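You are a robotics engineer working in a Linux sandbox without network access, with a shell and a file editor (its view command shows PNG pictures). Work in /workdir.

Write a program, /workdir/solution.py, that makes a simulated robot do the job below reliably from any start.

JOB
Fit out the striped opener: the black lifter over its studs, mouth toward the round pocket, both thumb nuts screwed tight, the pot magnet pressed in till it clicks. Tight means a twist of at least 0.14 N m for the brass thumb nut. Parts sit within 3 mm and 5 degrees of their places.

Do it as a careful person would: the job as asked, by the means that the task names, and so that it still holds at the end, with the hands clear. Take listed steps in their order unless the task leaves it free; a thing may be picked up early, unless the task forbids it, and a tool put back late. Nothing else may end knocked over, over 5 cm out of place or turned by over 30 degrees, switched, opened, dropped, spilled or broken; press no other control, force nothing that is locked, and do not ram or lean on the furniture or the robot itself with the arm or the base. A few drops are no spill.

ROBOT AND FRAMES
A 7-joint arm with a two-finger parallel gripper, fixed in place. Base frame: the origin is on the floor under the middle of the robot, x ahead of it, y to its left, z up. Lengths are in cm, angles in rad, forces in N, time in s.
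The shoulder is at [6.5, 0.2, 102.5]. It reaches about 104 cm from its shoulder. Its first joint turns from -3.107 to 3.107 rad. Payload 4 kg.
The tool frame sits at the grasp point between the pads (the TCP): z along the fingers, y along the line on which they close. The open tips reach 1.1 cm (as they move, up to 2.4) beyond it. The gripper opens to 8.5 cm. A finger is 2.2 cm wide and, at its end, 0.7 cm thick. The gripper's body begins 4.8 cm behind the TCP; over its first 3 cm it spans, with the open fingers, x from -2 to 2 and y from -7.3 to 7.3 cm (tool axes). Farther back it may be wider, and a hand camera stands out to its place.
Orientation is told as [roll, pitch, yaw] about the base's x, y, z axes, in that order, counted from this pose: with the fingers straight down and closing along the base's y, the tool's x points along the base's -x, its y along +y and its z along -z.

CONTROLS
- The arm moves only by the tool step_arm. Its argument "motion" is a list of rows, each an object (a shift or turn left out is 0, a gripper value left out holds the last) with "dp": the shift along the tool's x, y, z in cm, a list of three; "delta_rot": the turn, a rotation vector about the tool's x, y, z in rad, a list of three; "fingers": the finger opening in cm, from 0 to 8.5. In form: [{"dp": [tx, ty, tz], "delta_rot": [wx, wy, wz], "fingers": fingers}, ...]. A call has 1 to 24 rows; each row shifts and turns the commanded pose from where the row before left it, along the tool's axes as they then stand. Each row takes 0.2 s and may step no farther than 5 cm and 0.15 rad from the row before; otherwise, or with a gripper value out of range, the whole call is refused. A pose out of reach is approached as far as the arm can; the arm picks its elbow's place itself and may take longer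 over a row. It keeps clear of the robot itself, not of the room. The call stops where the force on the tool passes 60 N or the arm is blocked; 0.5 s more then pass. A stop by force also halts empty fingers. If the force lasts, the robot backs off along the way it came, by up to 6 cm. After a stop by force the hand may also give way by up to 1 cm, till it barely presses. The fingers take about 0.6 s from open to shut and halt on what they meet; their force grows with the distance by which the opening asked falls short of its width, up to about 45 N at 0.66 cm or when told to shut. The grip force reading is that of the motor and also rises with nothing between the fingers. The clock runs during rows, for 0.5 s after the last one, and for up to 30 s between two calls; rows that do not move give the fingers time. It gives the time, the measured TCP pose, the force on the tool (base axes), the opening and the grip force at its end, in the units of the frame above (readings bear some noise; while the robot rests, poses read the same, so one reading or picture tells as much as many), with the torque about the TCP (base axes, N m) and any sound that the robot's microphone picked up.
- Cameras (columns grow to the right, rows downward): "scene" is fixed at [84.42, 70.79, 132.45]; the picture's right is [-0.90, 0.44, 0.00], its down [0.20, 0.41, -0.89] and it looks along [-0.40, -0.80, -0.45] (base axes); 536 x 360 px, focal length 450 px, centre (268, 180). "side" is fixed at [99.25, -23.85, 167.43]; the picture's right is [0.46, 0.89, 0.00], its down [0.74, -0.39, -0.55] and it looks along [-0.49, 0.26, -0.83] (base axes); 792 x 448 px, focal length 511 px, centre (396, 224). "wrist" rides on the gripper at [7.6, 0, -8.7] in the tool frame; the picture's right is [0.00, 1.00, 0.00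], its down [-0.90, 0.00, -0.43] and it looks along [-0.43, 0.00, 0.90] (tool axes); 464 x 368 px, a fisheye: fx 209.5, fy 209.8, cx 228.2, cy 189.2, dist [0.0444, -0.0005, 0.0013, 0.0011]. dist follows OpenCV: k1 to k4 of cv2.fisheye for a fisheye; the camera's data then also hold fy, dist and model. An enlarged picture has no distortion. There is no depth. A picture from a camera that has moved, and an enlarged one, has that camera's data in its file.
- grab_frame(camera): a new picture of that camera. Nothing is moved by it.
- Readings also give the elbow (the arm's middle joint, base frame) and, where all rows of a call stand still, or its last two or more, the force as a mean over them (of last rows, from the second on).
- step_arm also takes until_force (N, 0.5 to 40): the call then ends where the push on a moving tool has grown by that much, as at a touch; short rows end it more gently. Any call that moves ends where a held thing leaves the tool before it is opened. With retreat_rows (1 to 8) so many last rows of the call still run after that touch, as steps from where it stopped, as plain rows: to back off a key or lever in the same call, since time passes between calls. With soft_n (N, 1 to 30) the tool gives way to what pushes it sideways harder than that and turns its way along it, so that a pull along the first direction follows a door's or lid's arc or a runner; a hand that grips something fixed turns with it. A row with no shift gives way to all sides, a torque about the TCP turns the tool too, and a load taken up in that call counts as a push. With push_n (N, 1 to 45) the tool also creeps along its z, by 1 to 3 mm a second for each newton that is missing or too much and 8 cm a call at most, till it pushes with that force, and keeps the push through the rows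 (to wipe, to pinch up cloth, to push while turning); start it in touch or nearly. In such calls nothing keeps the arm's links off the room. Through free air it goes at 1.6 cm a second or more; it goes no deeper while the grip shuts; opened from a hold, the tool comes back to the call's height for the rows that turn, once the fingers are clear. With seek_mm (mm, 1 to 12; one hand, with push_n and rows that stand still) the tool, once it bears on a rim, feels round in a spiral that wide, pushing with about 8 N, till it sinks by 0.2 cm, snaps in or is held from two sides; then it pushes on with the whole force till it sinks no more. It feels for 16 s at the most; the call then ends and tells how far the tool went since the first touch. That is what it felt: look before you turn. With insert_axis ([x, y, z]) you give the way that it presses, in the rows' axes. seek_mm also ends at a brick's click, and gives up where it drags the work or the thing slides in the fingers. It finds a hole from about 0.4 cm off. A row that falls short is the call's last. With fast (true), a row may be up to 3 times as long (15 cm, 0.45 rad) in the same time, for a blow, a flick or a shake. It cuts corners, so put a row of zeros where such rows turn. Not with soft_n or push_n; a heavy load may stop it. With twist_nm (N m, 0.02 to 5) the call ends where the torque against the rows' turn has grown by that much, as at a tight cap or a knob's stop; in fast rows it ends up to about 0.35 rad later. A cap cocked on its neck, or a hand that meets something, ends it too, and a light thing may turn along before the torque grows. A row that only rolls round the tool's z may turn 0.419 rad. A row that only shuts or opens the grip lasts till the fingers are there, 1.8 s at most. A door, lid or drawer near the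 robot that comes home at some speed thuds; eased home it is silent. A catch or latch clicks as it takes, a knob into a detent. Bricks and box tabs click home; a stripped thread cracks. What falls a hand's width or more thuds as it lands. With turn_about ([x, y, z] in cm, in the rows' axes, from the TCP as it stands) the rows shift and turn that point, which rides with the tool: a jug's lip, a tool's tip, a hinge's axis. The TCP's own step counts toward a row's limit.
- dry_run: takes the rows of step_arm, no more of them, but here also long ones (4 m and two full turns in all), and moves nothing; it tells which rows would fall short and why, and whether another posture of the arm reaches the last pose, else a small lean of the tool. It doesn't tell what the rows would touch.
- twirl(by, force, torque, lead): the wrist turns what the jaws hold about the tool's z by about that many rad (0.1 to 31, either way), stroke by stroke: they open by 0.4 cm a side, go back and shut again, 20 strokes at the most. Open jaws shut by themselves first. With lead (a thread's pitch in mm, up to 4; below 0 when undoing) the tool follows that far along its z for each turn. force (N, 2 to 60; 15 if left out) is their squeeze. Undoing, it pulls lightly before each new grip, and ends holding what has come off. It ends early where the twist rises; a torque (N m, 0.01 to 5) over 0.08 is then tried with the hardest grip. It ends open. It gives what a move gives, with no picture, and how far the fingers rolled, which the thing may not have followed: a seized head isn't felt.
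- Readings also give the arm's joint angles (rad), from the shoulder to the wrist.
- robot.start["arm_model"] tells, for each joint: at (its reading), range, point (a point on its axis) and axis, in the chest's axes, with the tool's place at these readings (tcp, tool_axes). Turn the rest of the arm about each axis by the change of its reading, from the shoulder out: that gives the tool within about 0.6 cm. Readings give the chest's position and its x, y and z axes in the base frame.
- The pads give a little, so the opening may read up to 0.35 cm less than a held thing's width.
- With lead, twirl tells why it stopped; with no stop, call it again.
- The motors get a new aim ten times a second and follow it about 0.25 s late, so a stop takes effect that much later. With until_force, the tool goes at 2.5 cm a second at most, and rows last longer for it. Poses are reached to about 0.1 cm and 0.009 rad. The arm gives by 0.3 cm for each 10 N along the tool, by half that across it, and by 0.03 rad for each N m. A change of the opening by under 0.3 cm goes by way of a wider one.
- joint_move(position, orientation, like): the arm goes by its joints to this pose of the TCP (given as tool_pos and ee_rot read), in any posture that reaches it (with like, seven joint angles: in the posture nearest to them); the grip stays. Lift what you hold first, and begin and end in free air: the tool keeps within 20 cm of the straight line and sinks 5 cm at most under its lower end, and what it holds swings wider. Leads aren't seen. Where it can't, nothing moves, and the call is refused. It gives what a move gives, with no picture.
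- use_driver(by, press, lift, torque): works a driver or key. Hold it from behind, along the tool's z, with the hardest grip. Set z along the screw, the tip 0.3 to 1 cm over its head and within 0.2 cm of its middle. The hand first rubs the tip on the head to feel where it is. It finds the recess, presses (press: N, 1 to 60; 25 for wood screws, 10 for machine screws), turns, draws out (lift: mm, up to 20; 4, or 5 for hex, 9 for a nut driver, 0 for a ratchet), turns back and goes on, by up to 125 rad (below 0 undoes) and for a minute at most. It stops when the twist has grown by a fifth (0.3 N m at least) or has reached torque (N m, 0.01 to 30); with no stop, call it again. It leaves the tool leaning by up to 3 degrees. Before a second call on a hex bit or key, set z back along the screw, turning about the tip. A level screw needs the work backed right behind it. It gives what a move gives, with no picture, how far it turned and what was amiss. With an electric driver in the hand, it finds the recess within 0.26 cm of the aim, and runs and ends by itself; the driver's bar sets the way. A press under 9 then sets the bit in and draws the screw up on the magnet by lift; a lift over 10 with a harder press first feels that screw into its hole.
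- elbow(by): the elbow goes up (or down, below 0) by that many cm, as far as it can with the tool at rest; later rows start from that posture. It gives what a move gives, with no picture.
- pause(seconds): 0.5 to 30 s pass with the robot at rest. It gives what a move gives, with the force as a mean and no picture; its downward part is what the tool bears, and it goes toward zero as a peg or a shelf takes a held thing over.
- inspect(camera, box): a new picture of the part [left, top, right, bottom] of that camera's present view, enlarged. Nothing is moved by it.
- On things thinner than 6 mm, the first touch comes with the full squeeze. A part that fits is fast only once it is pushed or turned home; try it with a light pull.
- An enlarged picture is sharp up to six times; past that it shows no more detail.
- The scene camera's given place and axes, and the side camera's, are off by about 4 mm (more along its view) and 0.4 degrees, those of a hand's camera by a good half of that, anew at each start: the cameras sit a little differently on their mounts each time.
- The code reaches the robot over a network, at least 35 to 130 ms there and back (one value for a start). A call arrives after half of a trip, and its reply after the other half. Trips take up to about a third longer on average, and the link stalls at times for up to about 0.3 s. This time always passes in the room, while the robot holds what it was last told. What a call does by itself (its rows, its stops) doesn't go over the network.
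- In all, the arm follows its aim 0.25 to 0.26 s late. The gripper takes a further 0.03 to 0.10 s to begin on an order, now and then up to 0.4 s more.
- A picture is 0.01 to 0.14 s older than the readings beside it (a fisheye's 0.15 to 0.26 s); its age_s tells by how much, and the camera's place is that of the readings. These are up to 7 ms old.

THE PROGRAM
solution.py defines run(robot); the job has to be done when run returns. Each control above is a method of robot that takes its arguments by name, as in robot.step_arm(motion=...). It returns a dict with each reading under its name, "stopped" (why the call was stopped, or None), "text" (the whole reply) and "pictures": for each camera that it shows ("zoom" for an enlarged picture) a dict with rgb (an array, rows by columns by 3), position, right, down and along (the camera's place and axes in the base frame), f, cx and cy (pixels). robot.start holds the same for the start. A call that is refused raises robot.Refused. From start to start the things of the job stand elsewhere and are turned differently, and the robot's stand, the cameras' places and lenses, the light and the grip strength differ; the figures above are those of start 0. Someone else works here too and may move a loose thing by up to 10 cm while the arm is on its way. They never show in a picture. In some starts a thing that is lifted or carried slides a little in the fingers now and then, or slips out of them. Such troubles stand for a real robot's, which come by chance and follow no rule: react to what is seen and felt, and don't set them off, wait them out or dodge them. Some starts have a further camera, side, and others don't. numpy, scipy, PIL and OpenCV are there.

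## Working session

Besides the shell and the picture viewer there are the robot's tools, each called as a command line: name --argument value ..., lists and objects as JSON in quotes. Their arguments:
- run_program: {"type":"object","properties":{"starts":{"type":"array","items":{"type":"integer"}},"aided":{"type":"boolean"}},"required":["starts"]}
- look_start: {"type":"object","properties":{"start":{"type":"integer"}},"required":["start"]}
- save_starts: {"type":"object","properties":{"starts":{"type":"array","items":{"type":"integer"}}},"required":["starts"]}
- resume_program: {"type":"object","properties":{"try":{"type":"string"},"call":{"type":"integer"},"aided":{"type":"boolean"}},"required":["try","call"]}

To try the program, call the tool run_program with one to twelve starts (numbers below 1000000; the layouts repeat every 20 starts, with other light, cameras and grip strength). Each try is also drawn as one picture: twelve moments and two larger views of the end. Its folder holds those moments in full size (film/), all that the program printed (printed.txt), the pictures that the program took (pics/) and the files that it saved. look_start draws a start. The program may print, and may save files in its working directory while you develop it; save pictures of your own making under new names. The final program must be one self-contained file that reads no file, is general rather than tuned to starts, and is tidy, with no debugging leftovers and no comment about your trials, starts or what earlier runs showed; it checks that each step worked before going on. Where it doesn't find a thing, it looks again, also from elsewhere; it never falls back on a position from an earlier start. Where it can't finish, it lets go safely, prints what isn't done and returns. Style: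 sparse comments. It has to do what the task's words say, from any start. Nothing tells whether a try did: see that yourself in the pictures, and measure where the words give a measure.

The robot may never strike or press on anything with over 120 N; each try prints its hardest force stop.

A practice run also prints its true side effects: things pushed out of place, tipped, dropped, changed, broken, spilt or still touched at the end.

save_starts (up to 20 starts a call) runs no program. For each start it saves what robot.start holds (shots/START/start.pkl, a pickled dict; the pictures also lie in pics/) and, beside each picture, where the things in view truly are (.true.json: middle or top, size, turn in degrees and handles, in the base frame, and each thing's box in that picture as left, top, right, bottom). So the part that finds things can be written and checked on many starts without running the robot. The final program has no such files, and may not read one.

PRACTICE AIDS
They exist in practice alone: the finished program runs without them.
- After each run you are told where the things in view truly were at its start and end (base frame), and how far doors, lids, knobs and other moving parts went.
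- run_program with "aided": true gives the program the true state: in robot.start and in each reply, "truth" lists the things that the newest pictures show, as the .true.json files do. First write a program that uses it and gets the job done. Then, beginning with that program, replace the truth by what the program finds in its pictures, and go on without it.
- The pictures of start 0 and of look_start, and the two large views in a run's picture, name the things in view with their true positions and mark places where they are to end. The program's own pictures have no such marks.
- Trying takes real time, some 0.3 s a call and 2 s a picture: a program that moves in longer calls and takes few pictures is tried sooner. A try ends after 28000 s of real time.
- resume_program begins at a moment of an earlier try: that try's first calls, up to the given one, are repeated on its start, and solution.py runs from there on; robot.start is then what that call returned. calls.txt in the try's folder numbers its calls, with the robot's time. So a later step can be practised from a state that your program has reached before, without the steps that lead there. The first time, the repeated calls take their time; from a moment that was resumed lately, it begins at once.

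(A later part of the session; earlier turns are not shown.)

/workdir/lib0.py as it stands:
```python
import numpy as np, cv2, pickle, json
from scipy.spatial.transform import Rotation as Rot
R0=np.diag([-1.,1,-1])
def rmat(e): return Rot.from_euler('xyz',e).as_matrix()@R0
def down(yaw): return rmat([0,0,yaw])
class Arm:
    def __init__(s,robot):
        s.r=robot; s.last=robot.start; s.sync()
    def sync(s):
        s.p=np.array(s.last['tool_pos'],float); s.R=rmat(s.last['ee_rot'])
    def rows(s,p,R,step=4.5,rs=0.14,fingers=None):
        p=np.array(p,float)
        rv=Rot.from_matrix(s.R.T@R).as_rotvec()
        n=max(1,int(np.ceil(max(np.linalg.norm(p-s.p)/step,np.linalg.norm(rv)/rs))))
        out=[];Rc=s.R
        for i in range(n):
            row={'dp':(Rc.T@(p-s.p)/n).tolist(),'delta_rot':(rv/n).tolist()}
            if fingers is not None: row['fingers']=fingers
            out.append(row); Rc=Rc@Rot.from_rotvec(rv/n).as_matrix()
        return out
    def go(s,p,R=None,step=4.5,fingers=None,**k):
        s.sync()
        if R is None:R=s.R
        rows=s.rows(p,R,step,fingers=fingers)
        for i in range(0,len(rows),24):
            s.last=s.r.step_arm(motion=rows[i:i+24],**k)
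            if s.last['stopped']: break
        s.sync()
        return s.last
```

```bash
cd /workdir; ls runs/002_start0 runs/002_start0/pics; head -c 3500 runs/002_start0/printed.txt; cat runs/002_start0/calls.txt | cut -c1-200
```

```text
runs/002_start0:
calls.txt
film
film.png
pics
printed.txt
solution.py

runs/002_start0/pics:
000_scene.json
000_scene.png
000_side.json
000_side.png
000_wrist.json
000_wrist.png
002_wrist.json
002_wrist.png
003_zoom.json
003_zoom.png
005_zoom.json
005_zoom.png
006_zoom.json
006_zoom.png
009_zoom.json
009_zoom.png
011_zoom.json
011_zoom.png
014_zoom.json
014_zoom.png
018_zoom.json
018_zoom.png
021_zoom.json
021_zoom.png
{'name': 'black lifter', 'centre': [66.6, -23.4, 84.1], 'size': [5.0, 12.2, 2.2], 'yaw': -117.0, 'tilt': 0, 'foot_top_z': [83.0, 85.2]}
{'name': 'brass thumb nut', 'centre': [62.5, 16.1, 83.8], 'size': [2.2, 2.2, 1.7], 'yaw': 11.0, 'tilt': 0, 'foot_top_z': [83.0, 84.7]}
{'name': 'brass thumb nut', 'centre': [62.4, 27.3, 83.8], 'size': [2.2, 2.2, 1.7], 'yaw': 14.0, 'tilt': 0, 'foot_top_z': [83.0, 84.7]}
{'name': 'pot magnet', 'centre': [72.7, 16.7, 83.6], 'size': [2.5, 2.5, 1.2], 'yaw': 153.0, 'tilt': 0, 'foot_top_z': [83.0, 84.2]}
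{'name': 'striped opener', 'centre': [64.5, -1.5, 85.9], 'size': [28.0, 14.6, 3.3], 'yaw': -90.0, 'tilt': 0, 'foot_top_z': [84.2, 87.5]}
t: 2.2
tool_pos: [64.75, -1.6, 103.9]
ee_rot: [0.0, 0.002, 0.0]
ft_force: [0.4, -0.4, -0.3]
torque: [0.02, 0.03, -0.01]
width: 8.51
finger_force: 0.1
joint angles: [2.677, -0.951, 1.817, 0.876, 0.942, 1.794, 2.737]
elbow: [36.98, -14.08, 127.55]
joints allow a turn about the tool's z of: [6.109, -0.349]
chest position: [0.01, 0.02, 102.48]
chest axes: [[1.0, 0.0, 0.0], [0.0, 1.0, 0.0], [0.0, 0.0, 1.0]]
dict_keys(['stopped', 'text', 't', 'tool_pos', 'ee_rot', 'ft_force', 'torque', 'width', 'finger_force', 'joint angles', 'elbow', "joints allow a turn about the tool's z of", 'chest position', 'chest axes', 'truth', 'pictures']) dict_keys([])
taken
1.70 times; it has an f, cx and cy of its own
{'position': array([ 57.13,  -1.63, 112.66]), 'right': array([ 0.0021,  1.    , -0.0012]), 'down': array([ 0.9032, -0.0014,  0.4291]), 'along': array([ 0.4291, -0.0019, -0.9032]), 'f': 355.9, 'cx': 222.5, 'cy': 225.4, 'age_s': 0.236, 'rgb': (464, 464, 3)}
t: 3.6
tool_pos: [64.3, -4.55, 94.34]
ee_rot: [0.0, 0.0, 0.0]
ft_force: [-0.8, -0.1, 0.4]
torque: [-0.05, 0.03, -0.01]
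width: 8.51
finger_force: 0.2
joint angles: [2.545, -1.037, 1.836, 1.136, 0.979, 1.58, 2.674]
elbow: [36.27, -19.13, 124.35]
joints allow a turn about the tool's z of: [6.283, -0.349]
chest position: [0.01, 0.02, 102.48]
chest axes: [[1.0, 0.0, 0.0], [0.0, 1.0, 0.0], [0.0, 0.0, 1.0]]
{'position': array([ 56.68,  -4.59, 103.09]), 'right': array([ 1.4e-03,  1.0e+00, -8.0e-04]), 'down': array([ 9.029e-01, -8.000e-04,  4.297e-01]), 'along': array([ 0.4297, -0.0013, -0.9029]), 'f': 355.9, 'cx': 222.5, 'cy': 225.4, 'age_s': 0.227, 'rgb': (464, 464, 3)}
{'position': array([ 56.68,  -4.6 , 103.09]), 'right': array([ 1.5e-03,  1.0e+00, -9.0e-04]), 'down': array([ 9.029e-01, -9.000e-04,  4.297e-01]), 'along': array([ 0.4297, -0.0015, -0.9029]), 'f': 1195.1, 'cx': 220.9, 'cy': 226.9, 'age_s': 0.238, 'rgb': (464, 464, 3)}
t: 5.8
tool_pos: [66.26, -23.52, 91.64]
ee_rot: [0.002, 0.0, -0.002]
ft_force: [-0.6, -0.1, 0.2]
torque: [0.02, 0.02, 0.03]
width: 8.51
finger_force: 0.0
joint angles: [2.381, -1.218, 1.703, 0.836, 1.218, 1.71, 3.065]
elbow: [35.43, -25.91, 117.72]
joints allow a turn about the tool's z of: [6.283, 0.0]
chest position: [0.01, 0.02, 102.48]
chest axes: [[1.0, -0.0001, 0.0], [0.0001, 1.0, 0.0], [0.0, 0.0, 1.0]]
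t: 8.3
tool_pos: [66.91, -23.17, 92.13]
ee_rot: [0.0, 0.0, -1.204]
ft_force: [-0.1, 0.5, -0.1]
torque: [0.0, -0.02, 0.0]
width: 8.51
finger_force: 0.2
joint angles: [2.412, -1.18, 1.812, 0.794, 1.129, 1.679, 1.895]
elbow: [35.58, -24.67, 119.2]
joints allow a turn about the tool's z of: [5.236, -1.222]
chest position: [0.01, 0.02, 102.48]
chest axes: [[1.0, 0.0, 0.0], [0.0, 1.0, 0.0], [0.0, 0.0, 1.0]]
t: 11.0
tool_pos: [66.81, -23.26, 91.97]
ee_rot: [0.002, -0.003, 0.021]
ft_force: [0.3, -0.3, 1.5]
torque: [-0.1 2.2 s step_arm
2 2.3 s grab_frame
3 2.4 s inspect
4 3.6 s step_arm
5 3.6 s inspect
6 3.8 s inspect
7 5.8 s step_arm
8 5.9 s inspect
9 8.3 s step_arm
10 8.4 s inspect
11 11.0 s step_arm
12 11.1 s inspect
13 12.1 s step_arm
14 14.5 s step_arm
15 15.6 s step_arm
16 15.7 s inspect
17 17.0 s step_arm
18 17.1 s inspect
19 18.8 s step_arm
```

View /workdir/runs/002_start0/film.png

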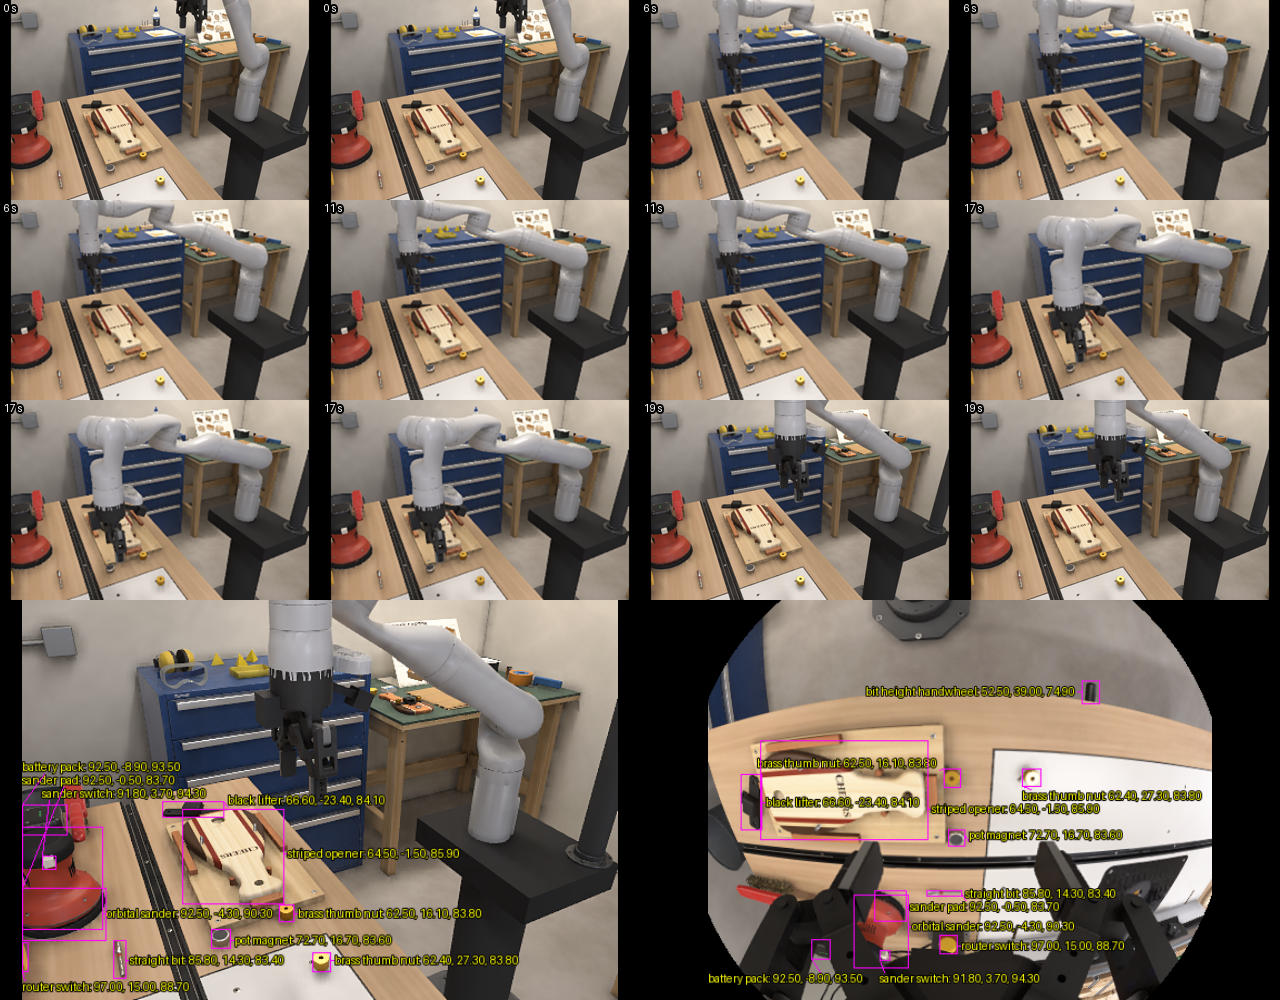

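```bash
cd /workdir; cat > mont.py <<'EOF'
import sys
from PIL import Image, ImageDraw
def mont(files,out,cols=4,w=464):
    ims=[Image.open(f).convert('RGB') for f in files]
    ims=[i.resize((w,int(i.height*w/i.width))) for i in ims]
    h=max(i.height for i in ims)
    M=Image.new('RGB',(w*min(cols,len(ims)),h*((len(ims)+cols-1)//cols)))
    for k,(i,f) in enumerate(zip(ims,files)):
        ImageDraw.Draw(i).text((2,2),'/'.join(f.split('/')[-3::2]),fill=(0,255,0))
        M.paste(i,((k%cols)*w,(k//cols)*h))
    M.save(out)
if __name__=='__main__':
    mont(sys.argv[4:],sys.argv[1],int(sys.argv[2]),int(sys.argv[3]))
EOF
python3 mont.py pics/a.png 3 600 runs/002_start0/pics/002_wrist.png runs/002_start0/pics/*zoom.png
```

```text
(no output)
```

View /workdir/pics/a.png

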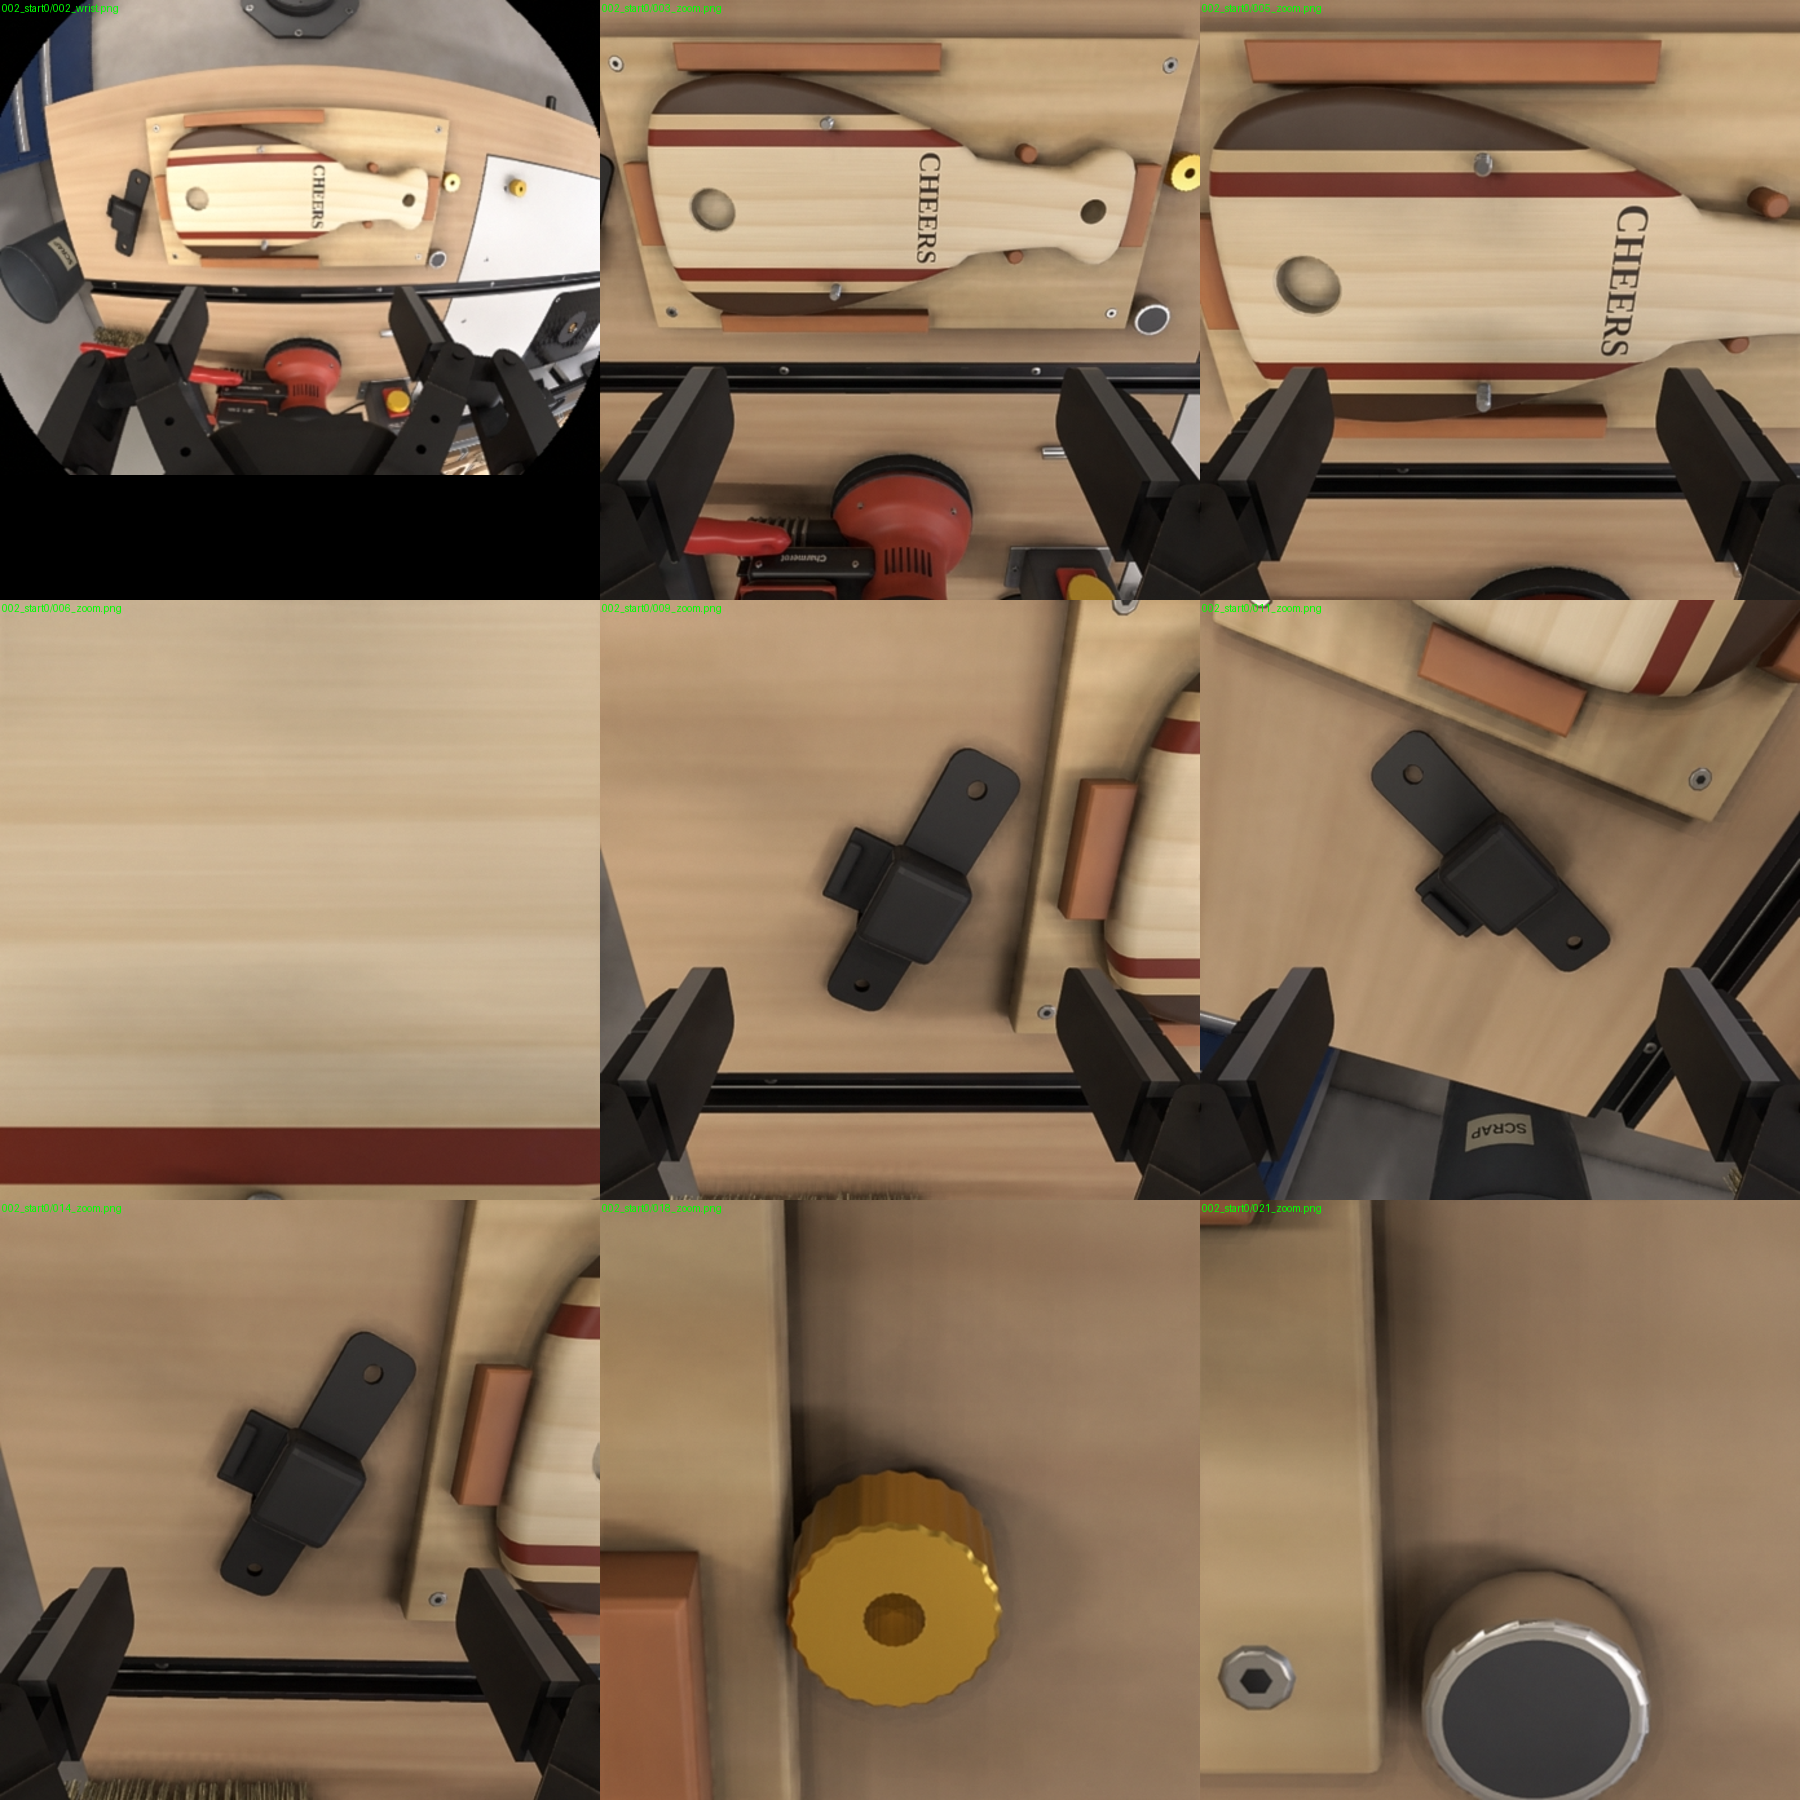

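```bash
cd /workdir; cat > body.py <<'EOF'
def run(robot):
    a=Arm(robot)
    def pr(tag,r): print(tag,r['t'],r['tool_pos'],r['ee_rot'],r['ft_force'],r['joint angles'],r['width'],r['stopped'])
    o=np.array([64.5,-1.5,85.9])
    r=a.go([o[0],o[1],104],down(0)); pr('go',r)
    for i in range(2): pr('pause',robot.pause(seconds=0.5))
    pr('zero',robot.step_arm(motion=[{}]))
    pr('zero',robot.step_arm(motion=[{},{},{}]))
    for d in (0.1,0.1,0.05,-0.05,-0.2,1,-1,0.02,0.02):
        pr('dy %s'%d,robot.step_arm(motion=[{'dp':[0,d,0]}]))
    pr('dz',robot.step_arm(motion=[{'dp':[0,0,4]}]*2))
    pr('pause',robot.pause(seconds=1))
    r=robot.step_arm(motion=[{'dp':[0,0,-4]}]*2+[{},{}]);pr('dz',r)
    r=robot.step_arm(motion=[{'dp':[4,0,0]}]*3+[{},{}]);pr('dx',r)
    r=robot.step_arm(motion=[{'dp':[-4,0,0]}]*3+[{},{}]);pr('dx',r)
    r=robot.step_arm(motion=[{'delta_rot':[0,0,.4]}]*4+[{},{}]);pr('rot',r)
    r=robot.step_arm(motion=[{'delta_rot':[0,0,.4]}]*4+[{},{}]);pr('rot',r)
    a.last=r
    def look(target,yaw,tilt,dist,half):
        # camera axis tilt from vertical
        R=down(yaw)@Rot.from_rotvec([0,-(tilt-0.444),0]).as_matrix()
        al=R@np.array([-0.43,0,0.903]); c=np.array(target)-al*dist
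        p=c-R@np.array([7.6,0,-8.7])
        print('tcp',p)
        a.go([a.p[0],a.p[1],100]); a.go([p[0],p[1],100],R)
        r=a.go(p,R); pr('look',r)
        robot.inspect(camera='wrist',box=[228-half,189-half,228+half,189+half])
    L=[66.6,-23.4,84.1]
    look(L,-3.0,0.9,19,60)
    look(L,-1.57,0.9,19,60)
    look(L,-3.6,0.9,19,60)
    look(L,-4.9+0.0,0.9,19,60) if False else None
    a.go([a.p[0],a.p[1],100]);a.go([60,-20,100],down(-1.57)); a.go([60,-20,100],down(0))
    look([64.5+4.6,-3,86.5],0,0.9,19,40)
    look([64.5,-11,86],0,0.7,17,40)
    look([62.4,27.3,83.8],0,1.0,19,30)
    look([72.7,16.7,83.6],-1.2,1.0,19,30)
    a.go([a.p[0],a.p[1],104])
EOF
cat lib0.py body.py > solution.py
```

```text
(no output)
```

run_program --starts '[0]' --aided true

```text
start 0: the program ran to its end; ended at 65 s after 53 calls; force stops 0; side effects: none; picture: runs/003_start0/film.png
truly, at the start (base frame, cm): black lifter middle [66.6, -23.4, 84.1], turned -117.0 degrees; brass thumb nut middle [62.5, 16.1, 83.8], turned 11.0 degrees; brass thumb nut middle [62.4, 27.3, 83.8], turned 14.0 degrees; pot magnet middle [72.7, 16.7, 83.6], turned 153.0 degrees; striped opener middle [64.5, -1.5, 85.9], turned -90.0 degrees
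truly, at the end (base frame, cm): black lifter middle [66.6, -23.4, 84.1], turned -117.0 degrees; brass thumb nut middle [62.5, 16.1, 83.8], turned 11.0 degrees; brass thumb nut middle [62.4, 27.3, 83.8], turned 14.0 degrees; pot magnet middle [72.7, 16.7, 83.6], turned 153.0 degrees; bit height handwheel middle [52.5, 39.0, 74.9], turned to -0.0 degrees (shut 0.0, open 360.0); straight bit middle [85.8, 14.3, 83.4], turned -6.0 degrees; striped opener middle [64.5, -1.5, 85.9], turned -90.0 degrees; sander switch middle [91.8, 3.7, 94.3], slid to 0.0 (shut 0.0, open 1.4); router switch middle [97.0, 15.0, 88.7], turned to -0.0 degrees (shut 0.0, open 30.0)
truly, parts that move: sander switch slides from 0 (shut) to 14 (open) mm: 0 at the start, 0 to 0 on the way, 0 at the end; sander pad turns from 0 (shut) to 360 (open) degrees: -0 at the start, -0 to -0 on the way, -0 at the end; router switch turns from 0 (shut) to 30 (open) degrees: -0 at the start, -0 to -0 on the way, -0 at the end; home key slides from 0 (shut) to 3 (open) mm: -0 at the start, -0 to -0 on the way, -0 at the end; bit change key slides from 0 (shut) to 3 (open) mm: -0 at the start, -0 to -0 on the way, -0 at the end; jog forward key slides from 0 (shut) to 3 (open) mm: -0 at the start, -0 to -0 on the way, -0 at the end; bit height handwheel turns from 0 (shut) to 360 (open) degrees: -0 at the start, -0 to -0 on the way, -0 at the end
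.002, 0.0, 0.0] [0.3, -0.5, -0.1] [2.667, -0.948, 1.805, 0.888, 0.942, 1.794, 2.73] 8.51 None
dy 0.02 12.7 [64.57, -1.53, 104.09] [0.0, 0.0, 0.0] [-0.3, 0.8, 1.1] [2.672, -0.948, 1.806, 0.887, 0.944, 1.794, 2.728] 8.51 None
dy 0.02 13.4 [64.51, -1.36, 104.05] [0.0, 0.0, 0.0] [0.5, -0.2, 0.5] [2.672, -0.948, 1.806, 0.89, 0.942, 1.792, 2.724] 8.51 None
dz 14.4 [64.7, -1.53, 96.12] [-0.002, 0.0, 0.0] [-1.2, 0.0, 0.6] [2.613, -1.014, 1.843, 1.087, 0.96, 1.614, 2.648] 8.51 None
pause 16.0 [64.71, -1.53, 96.16] [0.0, 0.0, 0.0] [0.8, 1.4, -0.8] [2.611, -1.014, 1.843, 1.087, 0.96, 1.614, 2.648] 8.51 None
dz 17.4 [64.43, -1.36, 104.4] [0.0, 0.0, 0.0] [-0.2, -0.4, -0.5] [2.674, -0.942, 1.808, 0.883, 0.939, 1.798, 2.728] 8.51 None
dx 19.0 [52.33, -1.56, 104.15] [0.0, -0.002, 0.0] [0.1, -0.7, 1.2] [2.337, -0.777, 1.639, 1.428, 0.777, 1.625, 2.524] 8.51 None
dx 20.6 [64.47, -1.7, 103.68] [0.0, 0.0, -0.002] [-0.2, -0.4, 0.6] [2.663, -0.942, 1.822, 0.902, 0.929, 1.778, 2.73] 8.51 None
rot 23.2 [64.46, -1.48, 103.87] [-0.002, 0.0, -1.599] [0.6, 0.5, -0.2] [2.721, -0.841, 2.135, 0.89, 0.686, 1.684, 1.239] 8.51 None
rot 25.7 [64.44, -1.44, 104.07] [-0.002, 0.0, 3.082] [0.6, -0.3, 0.1] [2.831, -0.749, 2.515, 0.881, 0.41, 1.611, -0.22] 8.51 None
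tcp [ 70.79349492 -22.8022318   91.44186778]
look 29.9 [67.25, -10.97, 99.65] [0.01, -0.187, -3.115] [-0.1, -0.2, -0.8] [2.922, -1.107, 2.836, 0.204, 0.333, 2.023, 0.201] 8.51 None
tcp [ 66.59662685 -19.16411578  91.44186778]
look 34.8 [66.51, -19.15, 91.29] [-0.002, -0.454, -1.569] [-0.1, 0.6, 0.2] [2.695, -0.944, 2.405, 1.112, 1.047, 1.419, 1.243] 8.51 None
tcp [ 70.39856603 -25.27446596  91.44186778]
look 38.5 [67.63, -20.74, 100.06] [0.002, -0.452, -2.102] [-0.1, -1.0, -0.3] [2.967, -1.215, 2.525, 0.038, 1.079, 2.026, 1.372] 8.51 None
tcp [64.86411444 -3.         93.84186778]
look 48.5 [64.59, -3.03, 93.85] [-0.005, -0.459, -0.002] [0.0, -0.2, 0.3] [2.309, -0.838, 1.855, 1.738, 1.213, 0.916, 2.29] 8.51 None
tcp [ 63.09642976 -11.          92.50767943]
look 53.3 [63.06, -11.08, 92.64] [0.002, -0.258, -0.004] [0.4, -0.4, 0.6] [2.234, -0.944, 1.824, 1.527, 1.051, 1.166, 2.623] 8.51 None
tcp [57.45231248 27.3        90.6823061 ]
look 59.6 [57.27, 27.5, 90.37] [0.003, -0.555, -0.004] [0.2, 0.4, -0.3] [3.061, -0.895, 1.923, 1.819, 1.545, 1.157, 1.412] 8.51 None
tcp [70.90716706 21.31143815 90.4823061 ]
look 63.6 [59.35, 26.71, 100.22] [0.007, -0.558, -0.185] [0.3, -0.8, -0.1] [3.056, -0.988, 1.578, 1.573, 1.545, 1.609, 1.485] 8.51 None
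```

```bash
cd /workdir; head -22 runs/003_start0/printed.txt; python3 mont.py pics/a.png 4 464 runs/003_start0/pics/*zoom.png
```

```text
go 2.2 [64.75, -1.6, 103.9] [0.0, 0.002, 0.0] [0.4, -0.4, -0.3] [2.677, -0.951, 1.817, 0.876, 0.942, 1.794, 2.737] 8.51 None
pause 3.3 [64.75, -1.61, 103.91] [0.0, 0.0, 0.0] [-0.2, 0.7, 0.2] [2.674, -0.949, 1.815, 0.88, 0.942, 1.791, 2.735] 8.51 None
pause 4.3 [64.75, -1.61, 103.9] [0.0, 0.0, 0.0] [0.7, -0.3, 1.0] [2.674, -0.949, 1.815, 0.88, 0.942, 1.791, 2.735] 8.51 None
zero 5.2 [64.75, -1.61, 103.91] [0.0, 0.0, 0.0] [-0.6, 1.6, 0.3] [2.674, -0.949, 1.815, 0.88, 0.942, 1.791, 2.735] 8.51 None
zero 6.3 [64.75, -1.61, 103.91] [0.0, 0.0, 0.0] [0.7, 0.1, 0.4] [2.674, -0.949, 1.815, 0.88, 0.942, 1.791, 2.735] 8.51 None
dy 0.1 7.1 [64.69, -1.45, 104.02] [0.0, 0.0, 0.0] [-0.7, -0.5, -0.1] [2.676, -0.948, 1.813, 0.88, 0.942, 1.792, 2.731] 8.51 None
dy 0.1 7.9 [64.69, -1.47, 104.01] [0.0, 0.0, 0.0] [1.2, -0.4, 0.4] [2.676, -0.948, 1.813, 0.88, 0.942, 1.792, 2.733] 8.51 None
dy 0.05 8.7 [64.67, -1.34, 104.02] [0.0, 0.0, 0.0] [0.1, -0.3, 0.0] [2.677, -0.948, 1.813, 0.883, 0.941, 1.792, 2.728] 8.51 None
dy -0.05 9.5 [64.51, -1.36, 104.02] [0.0, -0.002, 0.0] [0.0, -0.1, 0.2] [2.672, -0.946, 1.812, 0.892, 0.939, 1.791, 2.726] 8.51 None
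dy -0.2 10.3 [64.48, -1.5, 104.04] [0.0, 0.0, 0.0] [-0.1, 0.2, 0.4] [2.669, -0.946, 1.81, 0.892, 0.939, 1.791, 2.726] 8.51 None
dy 1 11.1 [64.45, -0.52, 104.09] [-0.002, -0.002, 0.0] [0.0, -0.2, -0.1] [2.686, -0.944, 1.81, 0.894, 0.939, 1.791, 2.709] 8.51 None
dy -1 11.9 [64.5, -1.62, 104.08] [0.002, 0.0, 0.0] [0.3, -0.5, -0.1] [2.667, -0.948, 1.805, 0.888, 0.942, 1.794, 2.73] 8.51 None
dy 0.02 12.7 [64.57, -1.53, 104.09] [0.0, 0.0, 0.0] [-0.3, 0.8, 1.1] [2.672, -0.948, 1.806, 0.887, 0.944, 1.794, 2.728] 8.51 None
dy 0.02 13.4 [64.51, -1.36, 104.05] [0.0, 0.0, 0.0] [0.5, -0.2, 0.5] [2.672, -0.948, 1.806, 0.89, 0.942, 1.792, 2.724] 8.51 None
dz 14.4 [64.7, -1.53, 96.12] [-0.002, 0.0, 0.0] [-1.2, 0.0, 0.6] [2.613, -1.014, 1.843, 1.087, 0.96, 1.614, 2.648] 8.51 None
pause 16.0 [64.71, -1.53, 96.16] [0.0, 0.0, 0.0] [0.8, 1.4, -0.8] [2.611, -1.014, 1.843, 1.087, 0.96, 1.614, 2.648] 8.51 None
dz 17.4 [64.43, -1.36, 104.4] [0.0, 0.0, 0.0] [-0.2, -0.4, -0.5] [2.674, -0.942, 1.808, 0.883, 0.939, 1.798, 2.728] 8.51 None
dx 19.0 [52.33, -1.56, 104.15] [0.0, -0.002, 0.0] [0.1, -0.7, 1.2] [2.337, -0.777, 1.639, 1.428, 0.777, 1.625, 2.524] 8.51 None
dx 20.6 [64.47, -1.7, 103.68] [0.0, 0.0, -0.002] [-0.2, -0.4, 0.6] [2.663, -0.942, 1.822, 0.902, 0.929, 1.778, 2.73] 8.51 None
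rot 23.2 [64.46, -1.48, 103.87] [-0.002, 0.0, -1.599] [0.6, 0.5, -0.2] [2.721, -0.841, 2.135, 0.89, 0.686, 1.684, 1.239] 8.51 None
rot 25.7 [64.44, -1.44, 104.07] [-0.002, 0.0, 3.082] [0.6, -0.3, 0.1] [2.831, -0.749, 2.515, 0.881, 0.41, 1.611, -0.22] 8.51 None
tcp [ 70.79349492 -22.8022318   91.44186778]
```

View /workdir/pics/a.png

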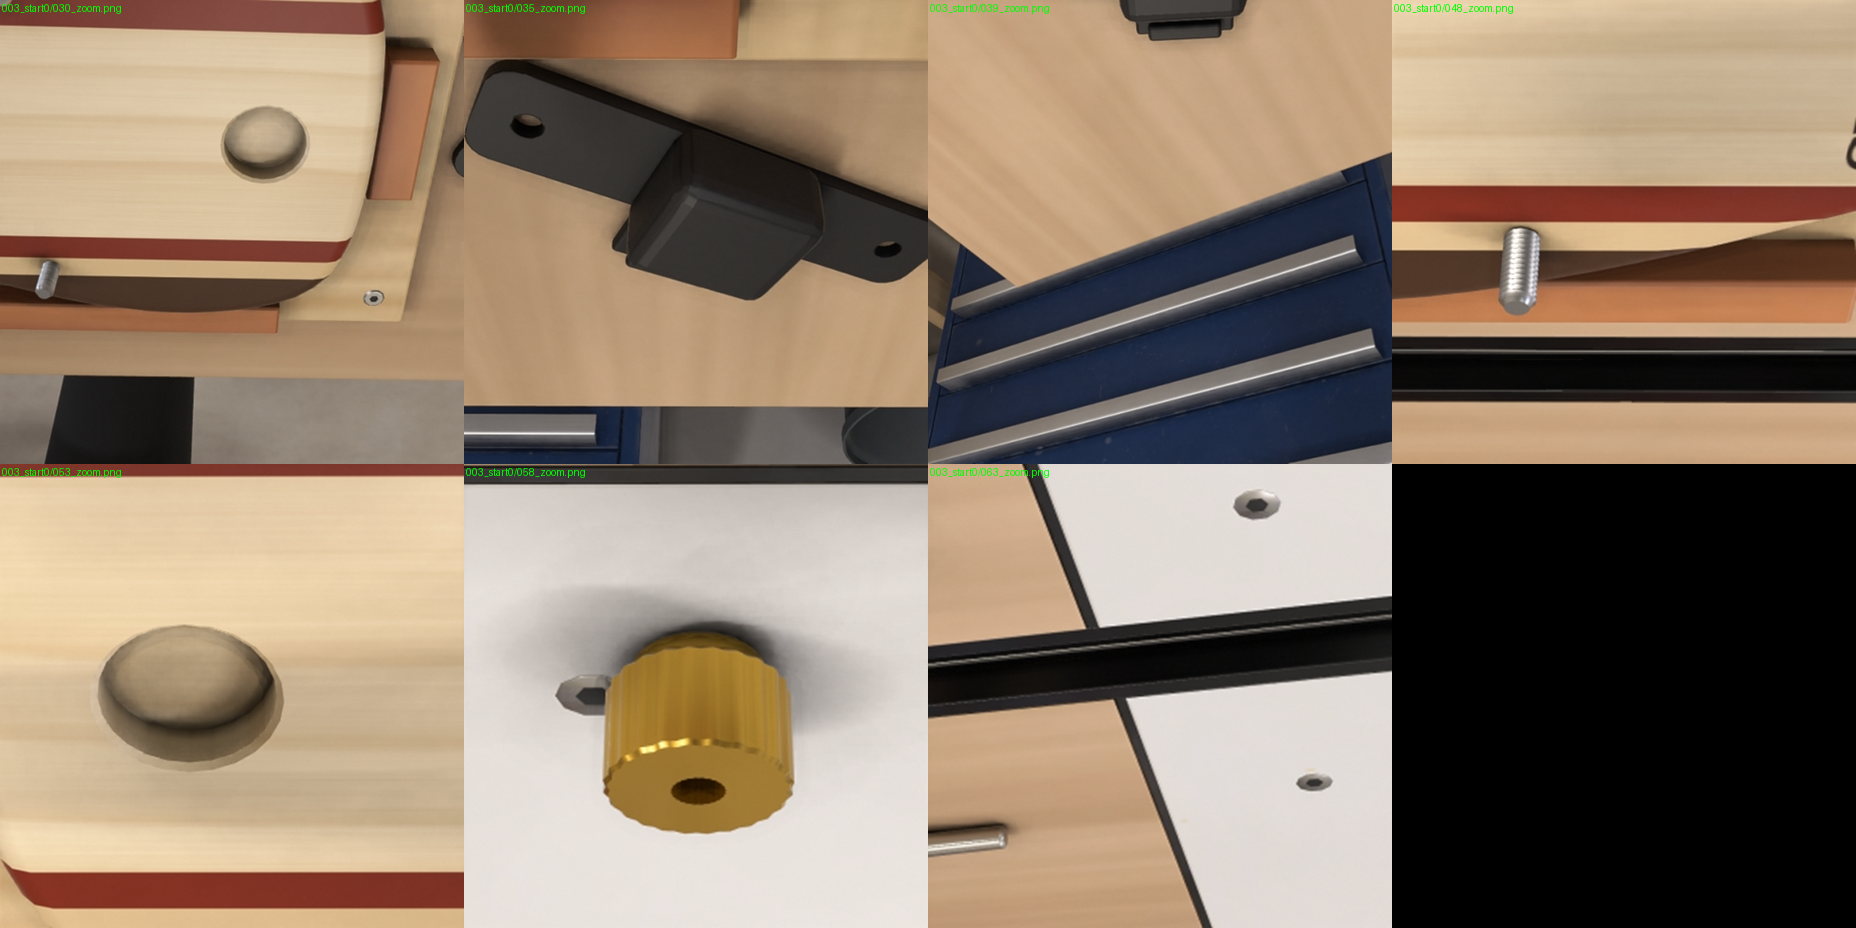

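```bash
cd /workdir; cat > vis0.py <<'EOF'
import numpy as np, cv2, json
def load(path):
    c=json.load(open(path[:-4]+'.json')); c={k:(np.array(v) if isinstance(v,list) else v) for k,v in c.items()}
    c['rgb']=cv2.imread(path)[:,:,::-1].copy(); return c
def project(c,P):
    d=(np.asarray(P,float)-c['position'])@np.array([c['right'],c['down'],c['along']]).T
    x,y,z=d[...,0],d[...,1],d[...,2]
    if c.get('model')=='fisheye':
        r=np.hypot(x,y)+1e-9; th=np.arctan2(r,z); k=c['dist']; t2=th*th
        s=th*(1+t2*(k[0]+t2*(k[1]+t2*(k[2]+t2*k[3]))))/r
        return np.stack([c['f']*x*s+c['cx'],c['fy']*y*s+c['cy']],-1)
    return np.stack([c['f']*x/z+c['cx'],c['f']*y/z+c['cy']],-1)
def ortho(c,cx,cy,z,hx,hy,res):
    xs=cx+np.arange(-hx,hx+1e-6,res); ys=cy+np.arange(-hy,hy+1e-6,res)
    X,Y=np.meshgrid(xs,ys,indexing='ij')
    uv=project(c,np.stack([X,Y,np.full_like(X,z)],-1)).astype(np.float32)
    return cv2.remap(c['rgb'],uv[...,0],uv[...,1],cv2.INTER_CUBIC)
def grid(im,res,step=1):
    im=im.copy(); h,w=im.shape[:2]
    for k in range(-40,41):
        r=int(round((h-1)/2+k*step/res)); c=int(round((w-1)/2+k*step/res))
        col=(0,255,0) if k==0 else (0,160,255)
        if 0<=r<h: im[r,::3]=col
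        if 0<=c<w: im[::3,c]=col
    return im
EOF
python3 -c "
from vis0 import *
c=load('runs/002_start0/pics/003_zoom.png')
a=grid(ortho(c,64.5,-1.5,86.0,10,18,0.025),0.025)
c=load('runs/002_start0/pics/009_zoom.png')
b=grid(ortho(c,66.6,-23.4,83.3,7,5,0.025),0.025)
b2=grid(ortho(c,66.6,-23.4,85.2,7,5,0.025),0.025)
c=load('runs/002_start0/pics/011_zoom.png')
b3=grid(ortho(c,66.6,-23.4,83.3,7,5,0.025),0.025)
B=np.hstack([b,b2,b3]); B=(255*(B/255.)**0.6).astype(np.uint8)
M=np.zeros((a.shape[0]+B.shape[0],a.shape[1],3),np.uint8); M[:a.shape[0]]=a; M[a.shape[0]:,:B.shape[1]]=B
cv2.imwrite('pics/a.png',M[:,:,::-1])
"
```

```text
(no output)
```

View /workdir/pics/a.png

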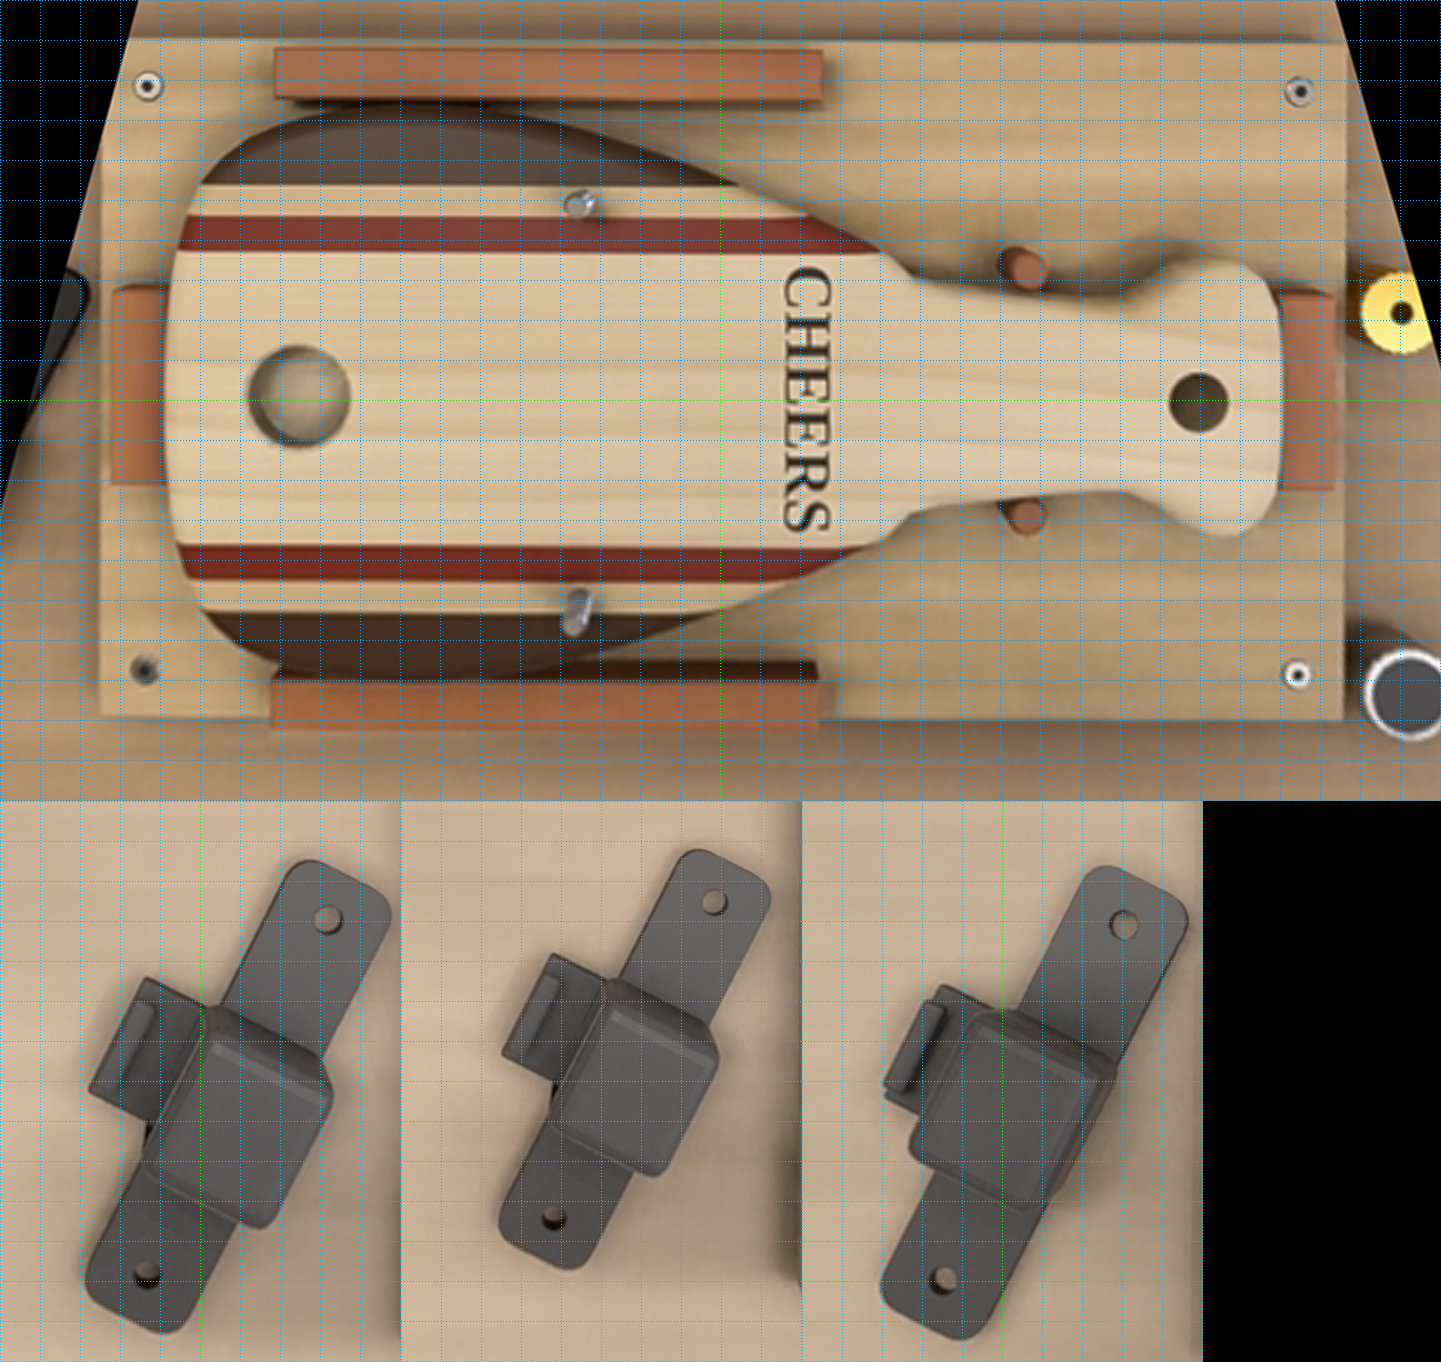

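```bash
cd /workdir; cat > body.py <<'EOF'
def run(robot):
    a=Arm(robot)
    np.set_printoptions(precision=2,suppress=True)
    rng=np.random.default_rng(0)
    cmd=np.array(robot.start['tool_pos'])
    def mv(d,n=1,extra=0,**k):
        nonlocal cmd
        d=np.array(d,float); cmd=cmd+d
        r=robot.step_arm(motion=[{'dp':(R0.T@d/n).tolist()}]*n+[{}]*extra,**k)
        return np.array(r['tool_pos']),r
    p,r=mv(np.array([59.5,-5,95])-cmd,10); print(p-cmd)
    for trial in range(4):
        tgt=np.array([59.5,-5,95])+rng.uniform(-3,3,3)
        p,r=mv(tgt-cmd,4); print('coarse',p-tgt)
        for i in range(5):
            p,r=mv((tgt-p)*(1.0 if trial%2 else 0.6),1 if trial<2 else 4); print('   corr',p-tgt,'cmd err',p-cmd)
        for n,k in ((2,{}),(8,{}),(20,{}),(8,{'until_force':5})):
            p0=p
            p,r=mv([0,0,-0.8],n,**k); print('   down',n,k,p-p0,'cmd err',p-cmd,r['t'])
    for n in (3,6,12,24):
      for d in ([8,0,0],[-8,0,0],[0,8,0],[0,-8,0],[0,0,8],[0,0,-8]):
        p,r=mv(d,n); print(n,d,p-cmd)
EOF
cat lib0.py body.py > solution.py
```

```text
(no output)
```

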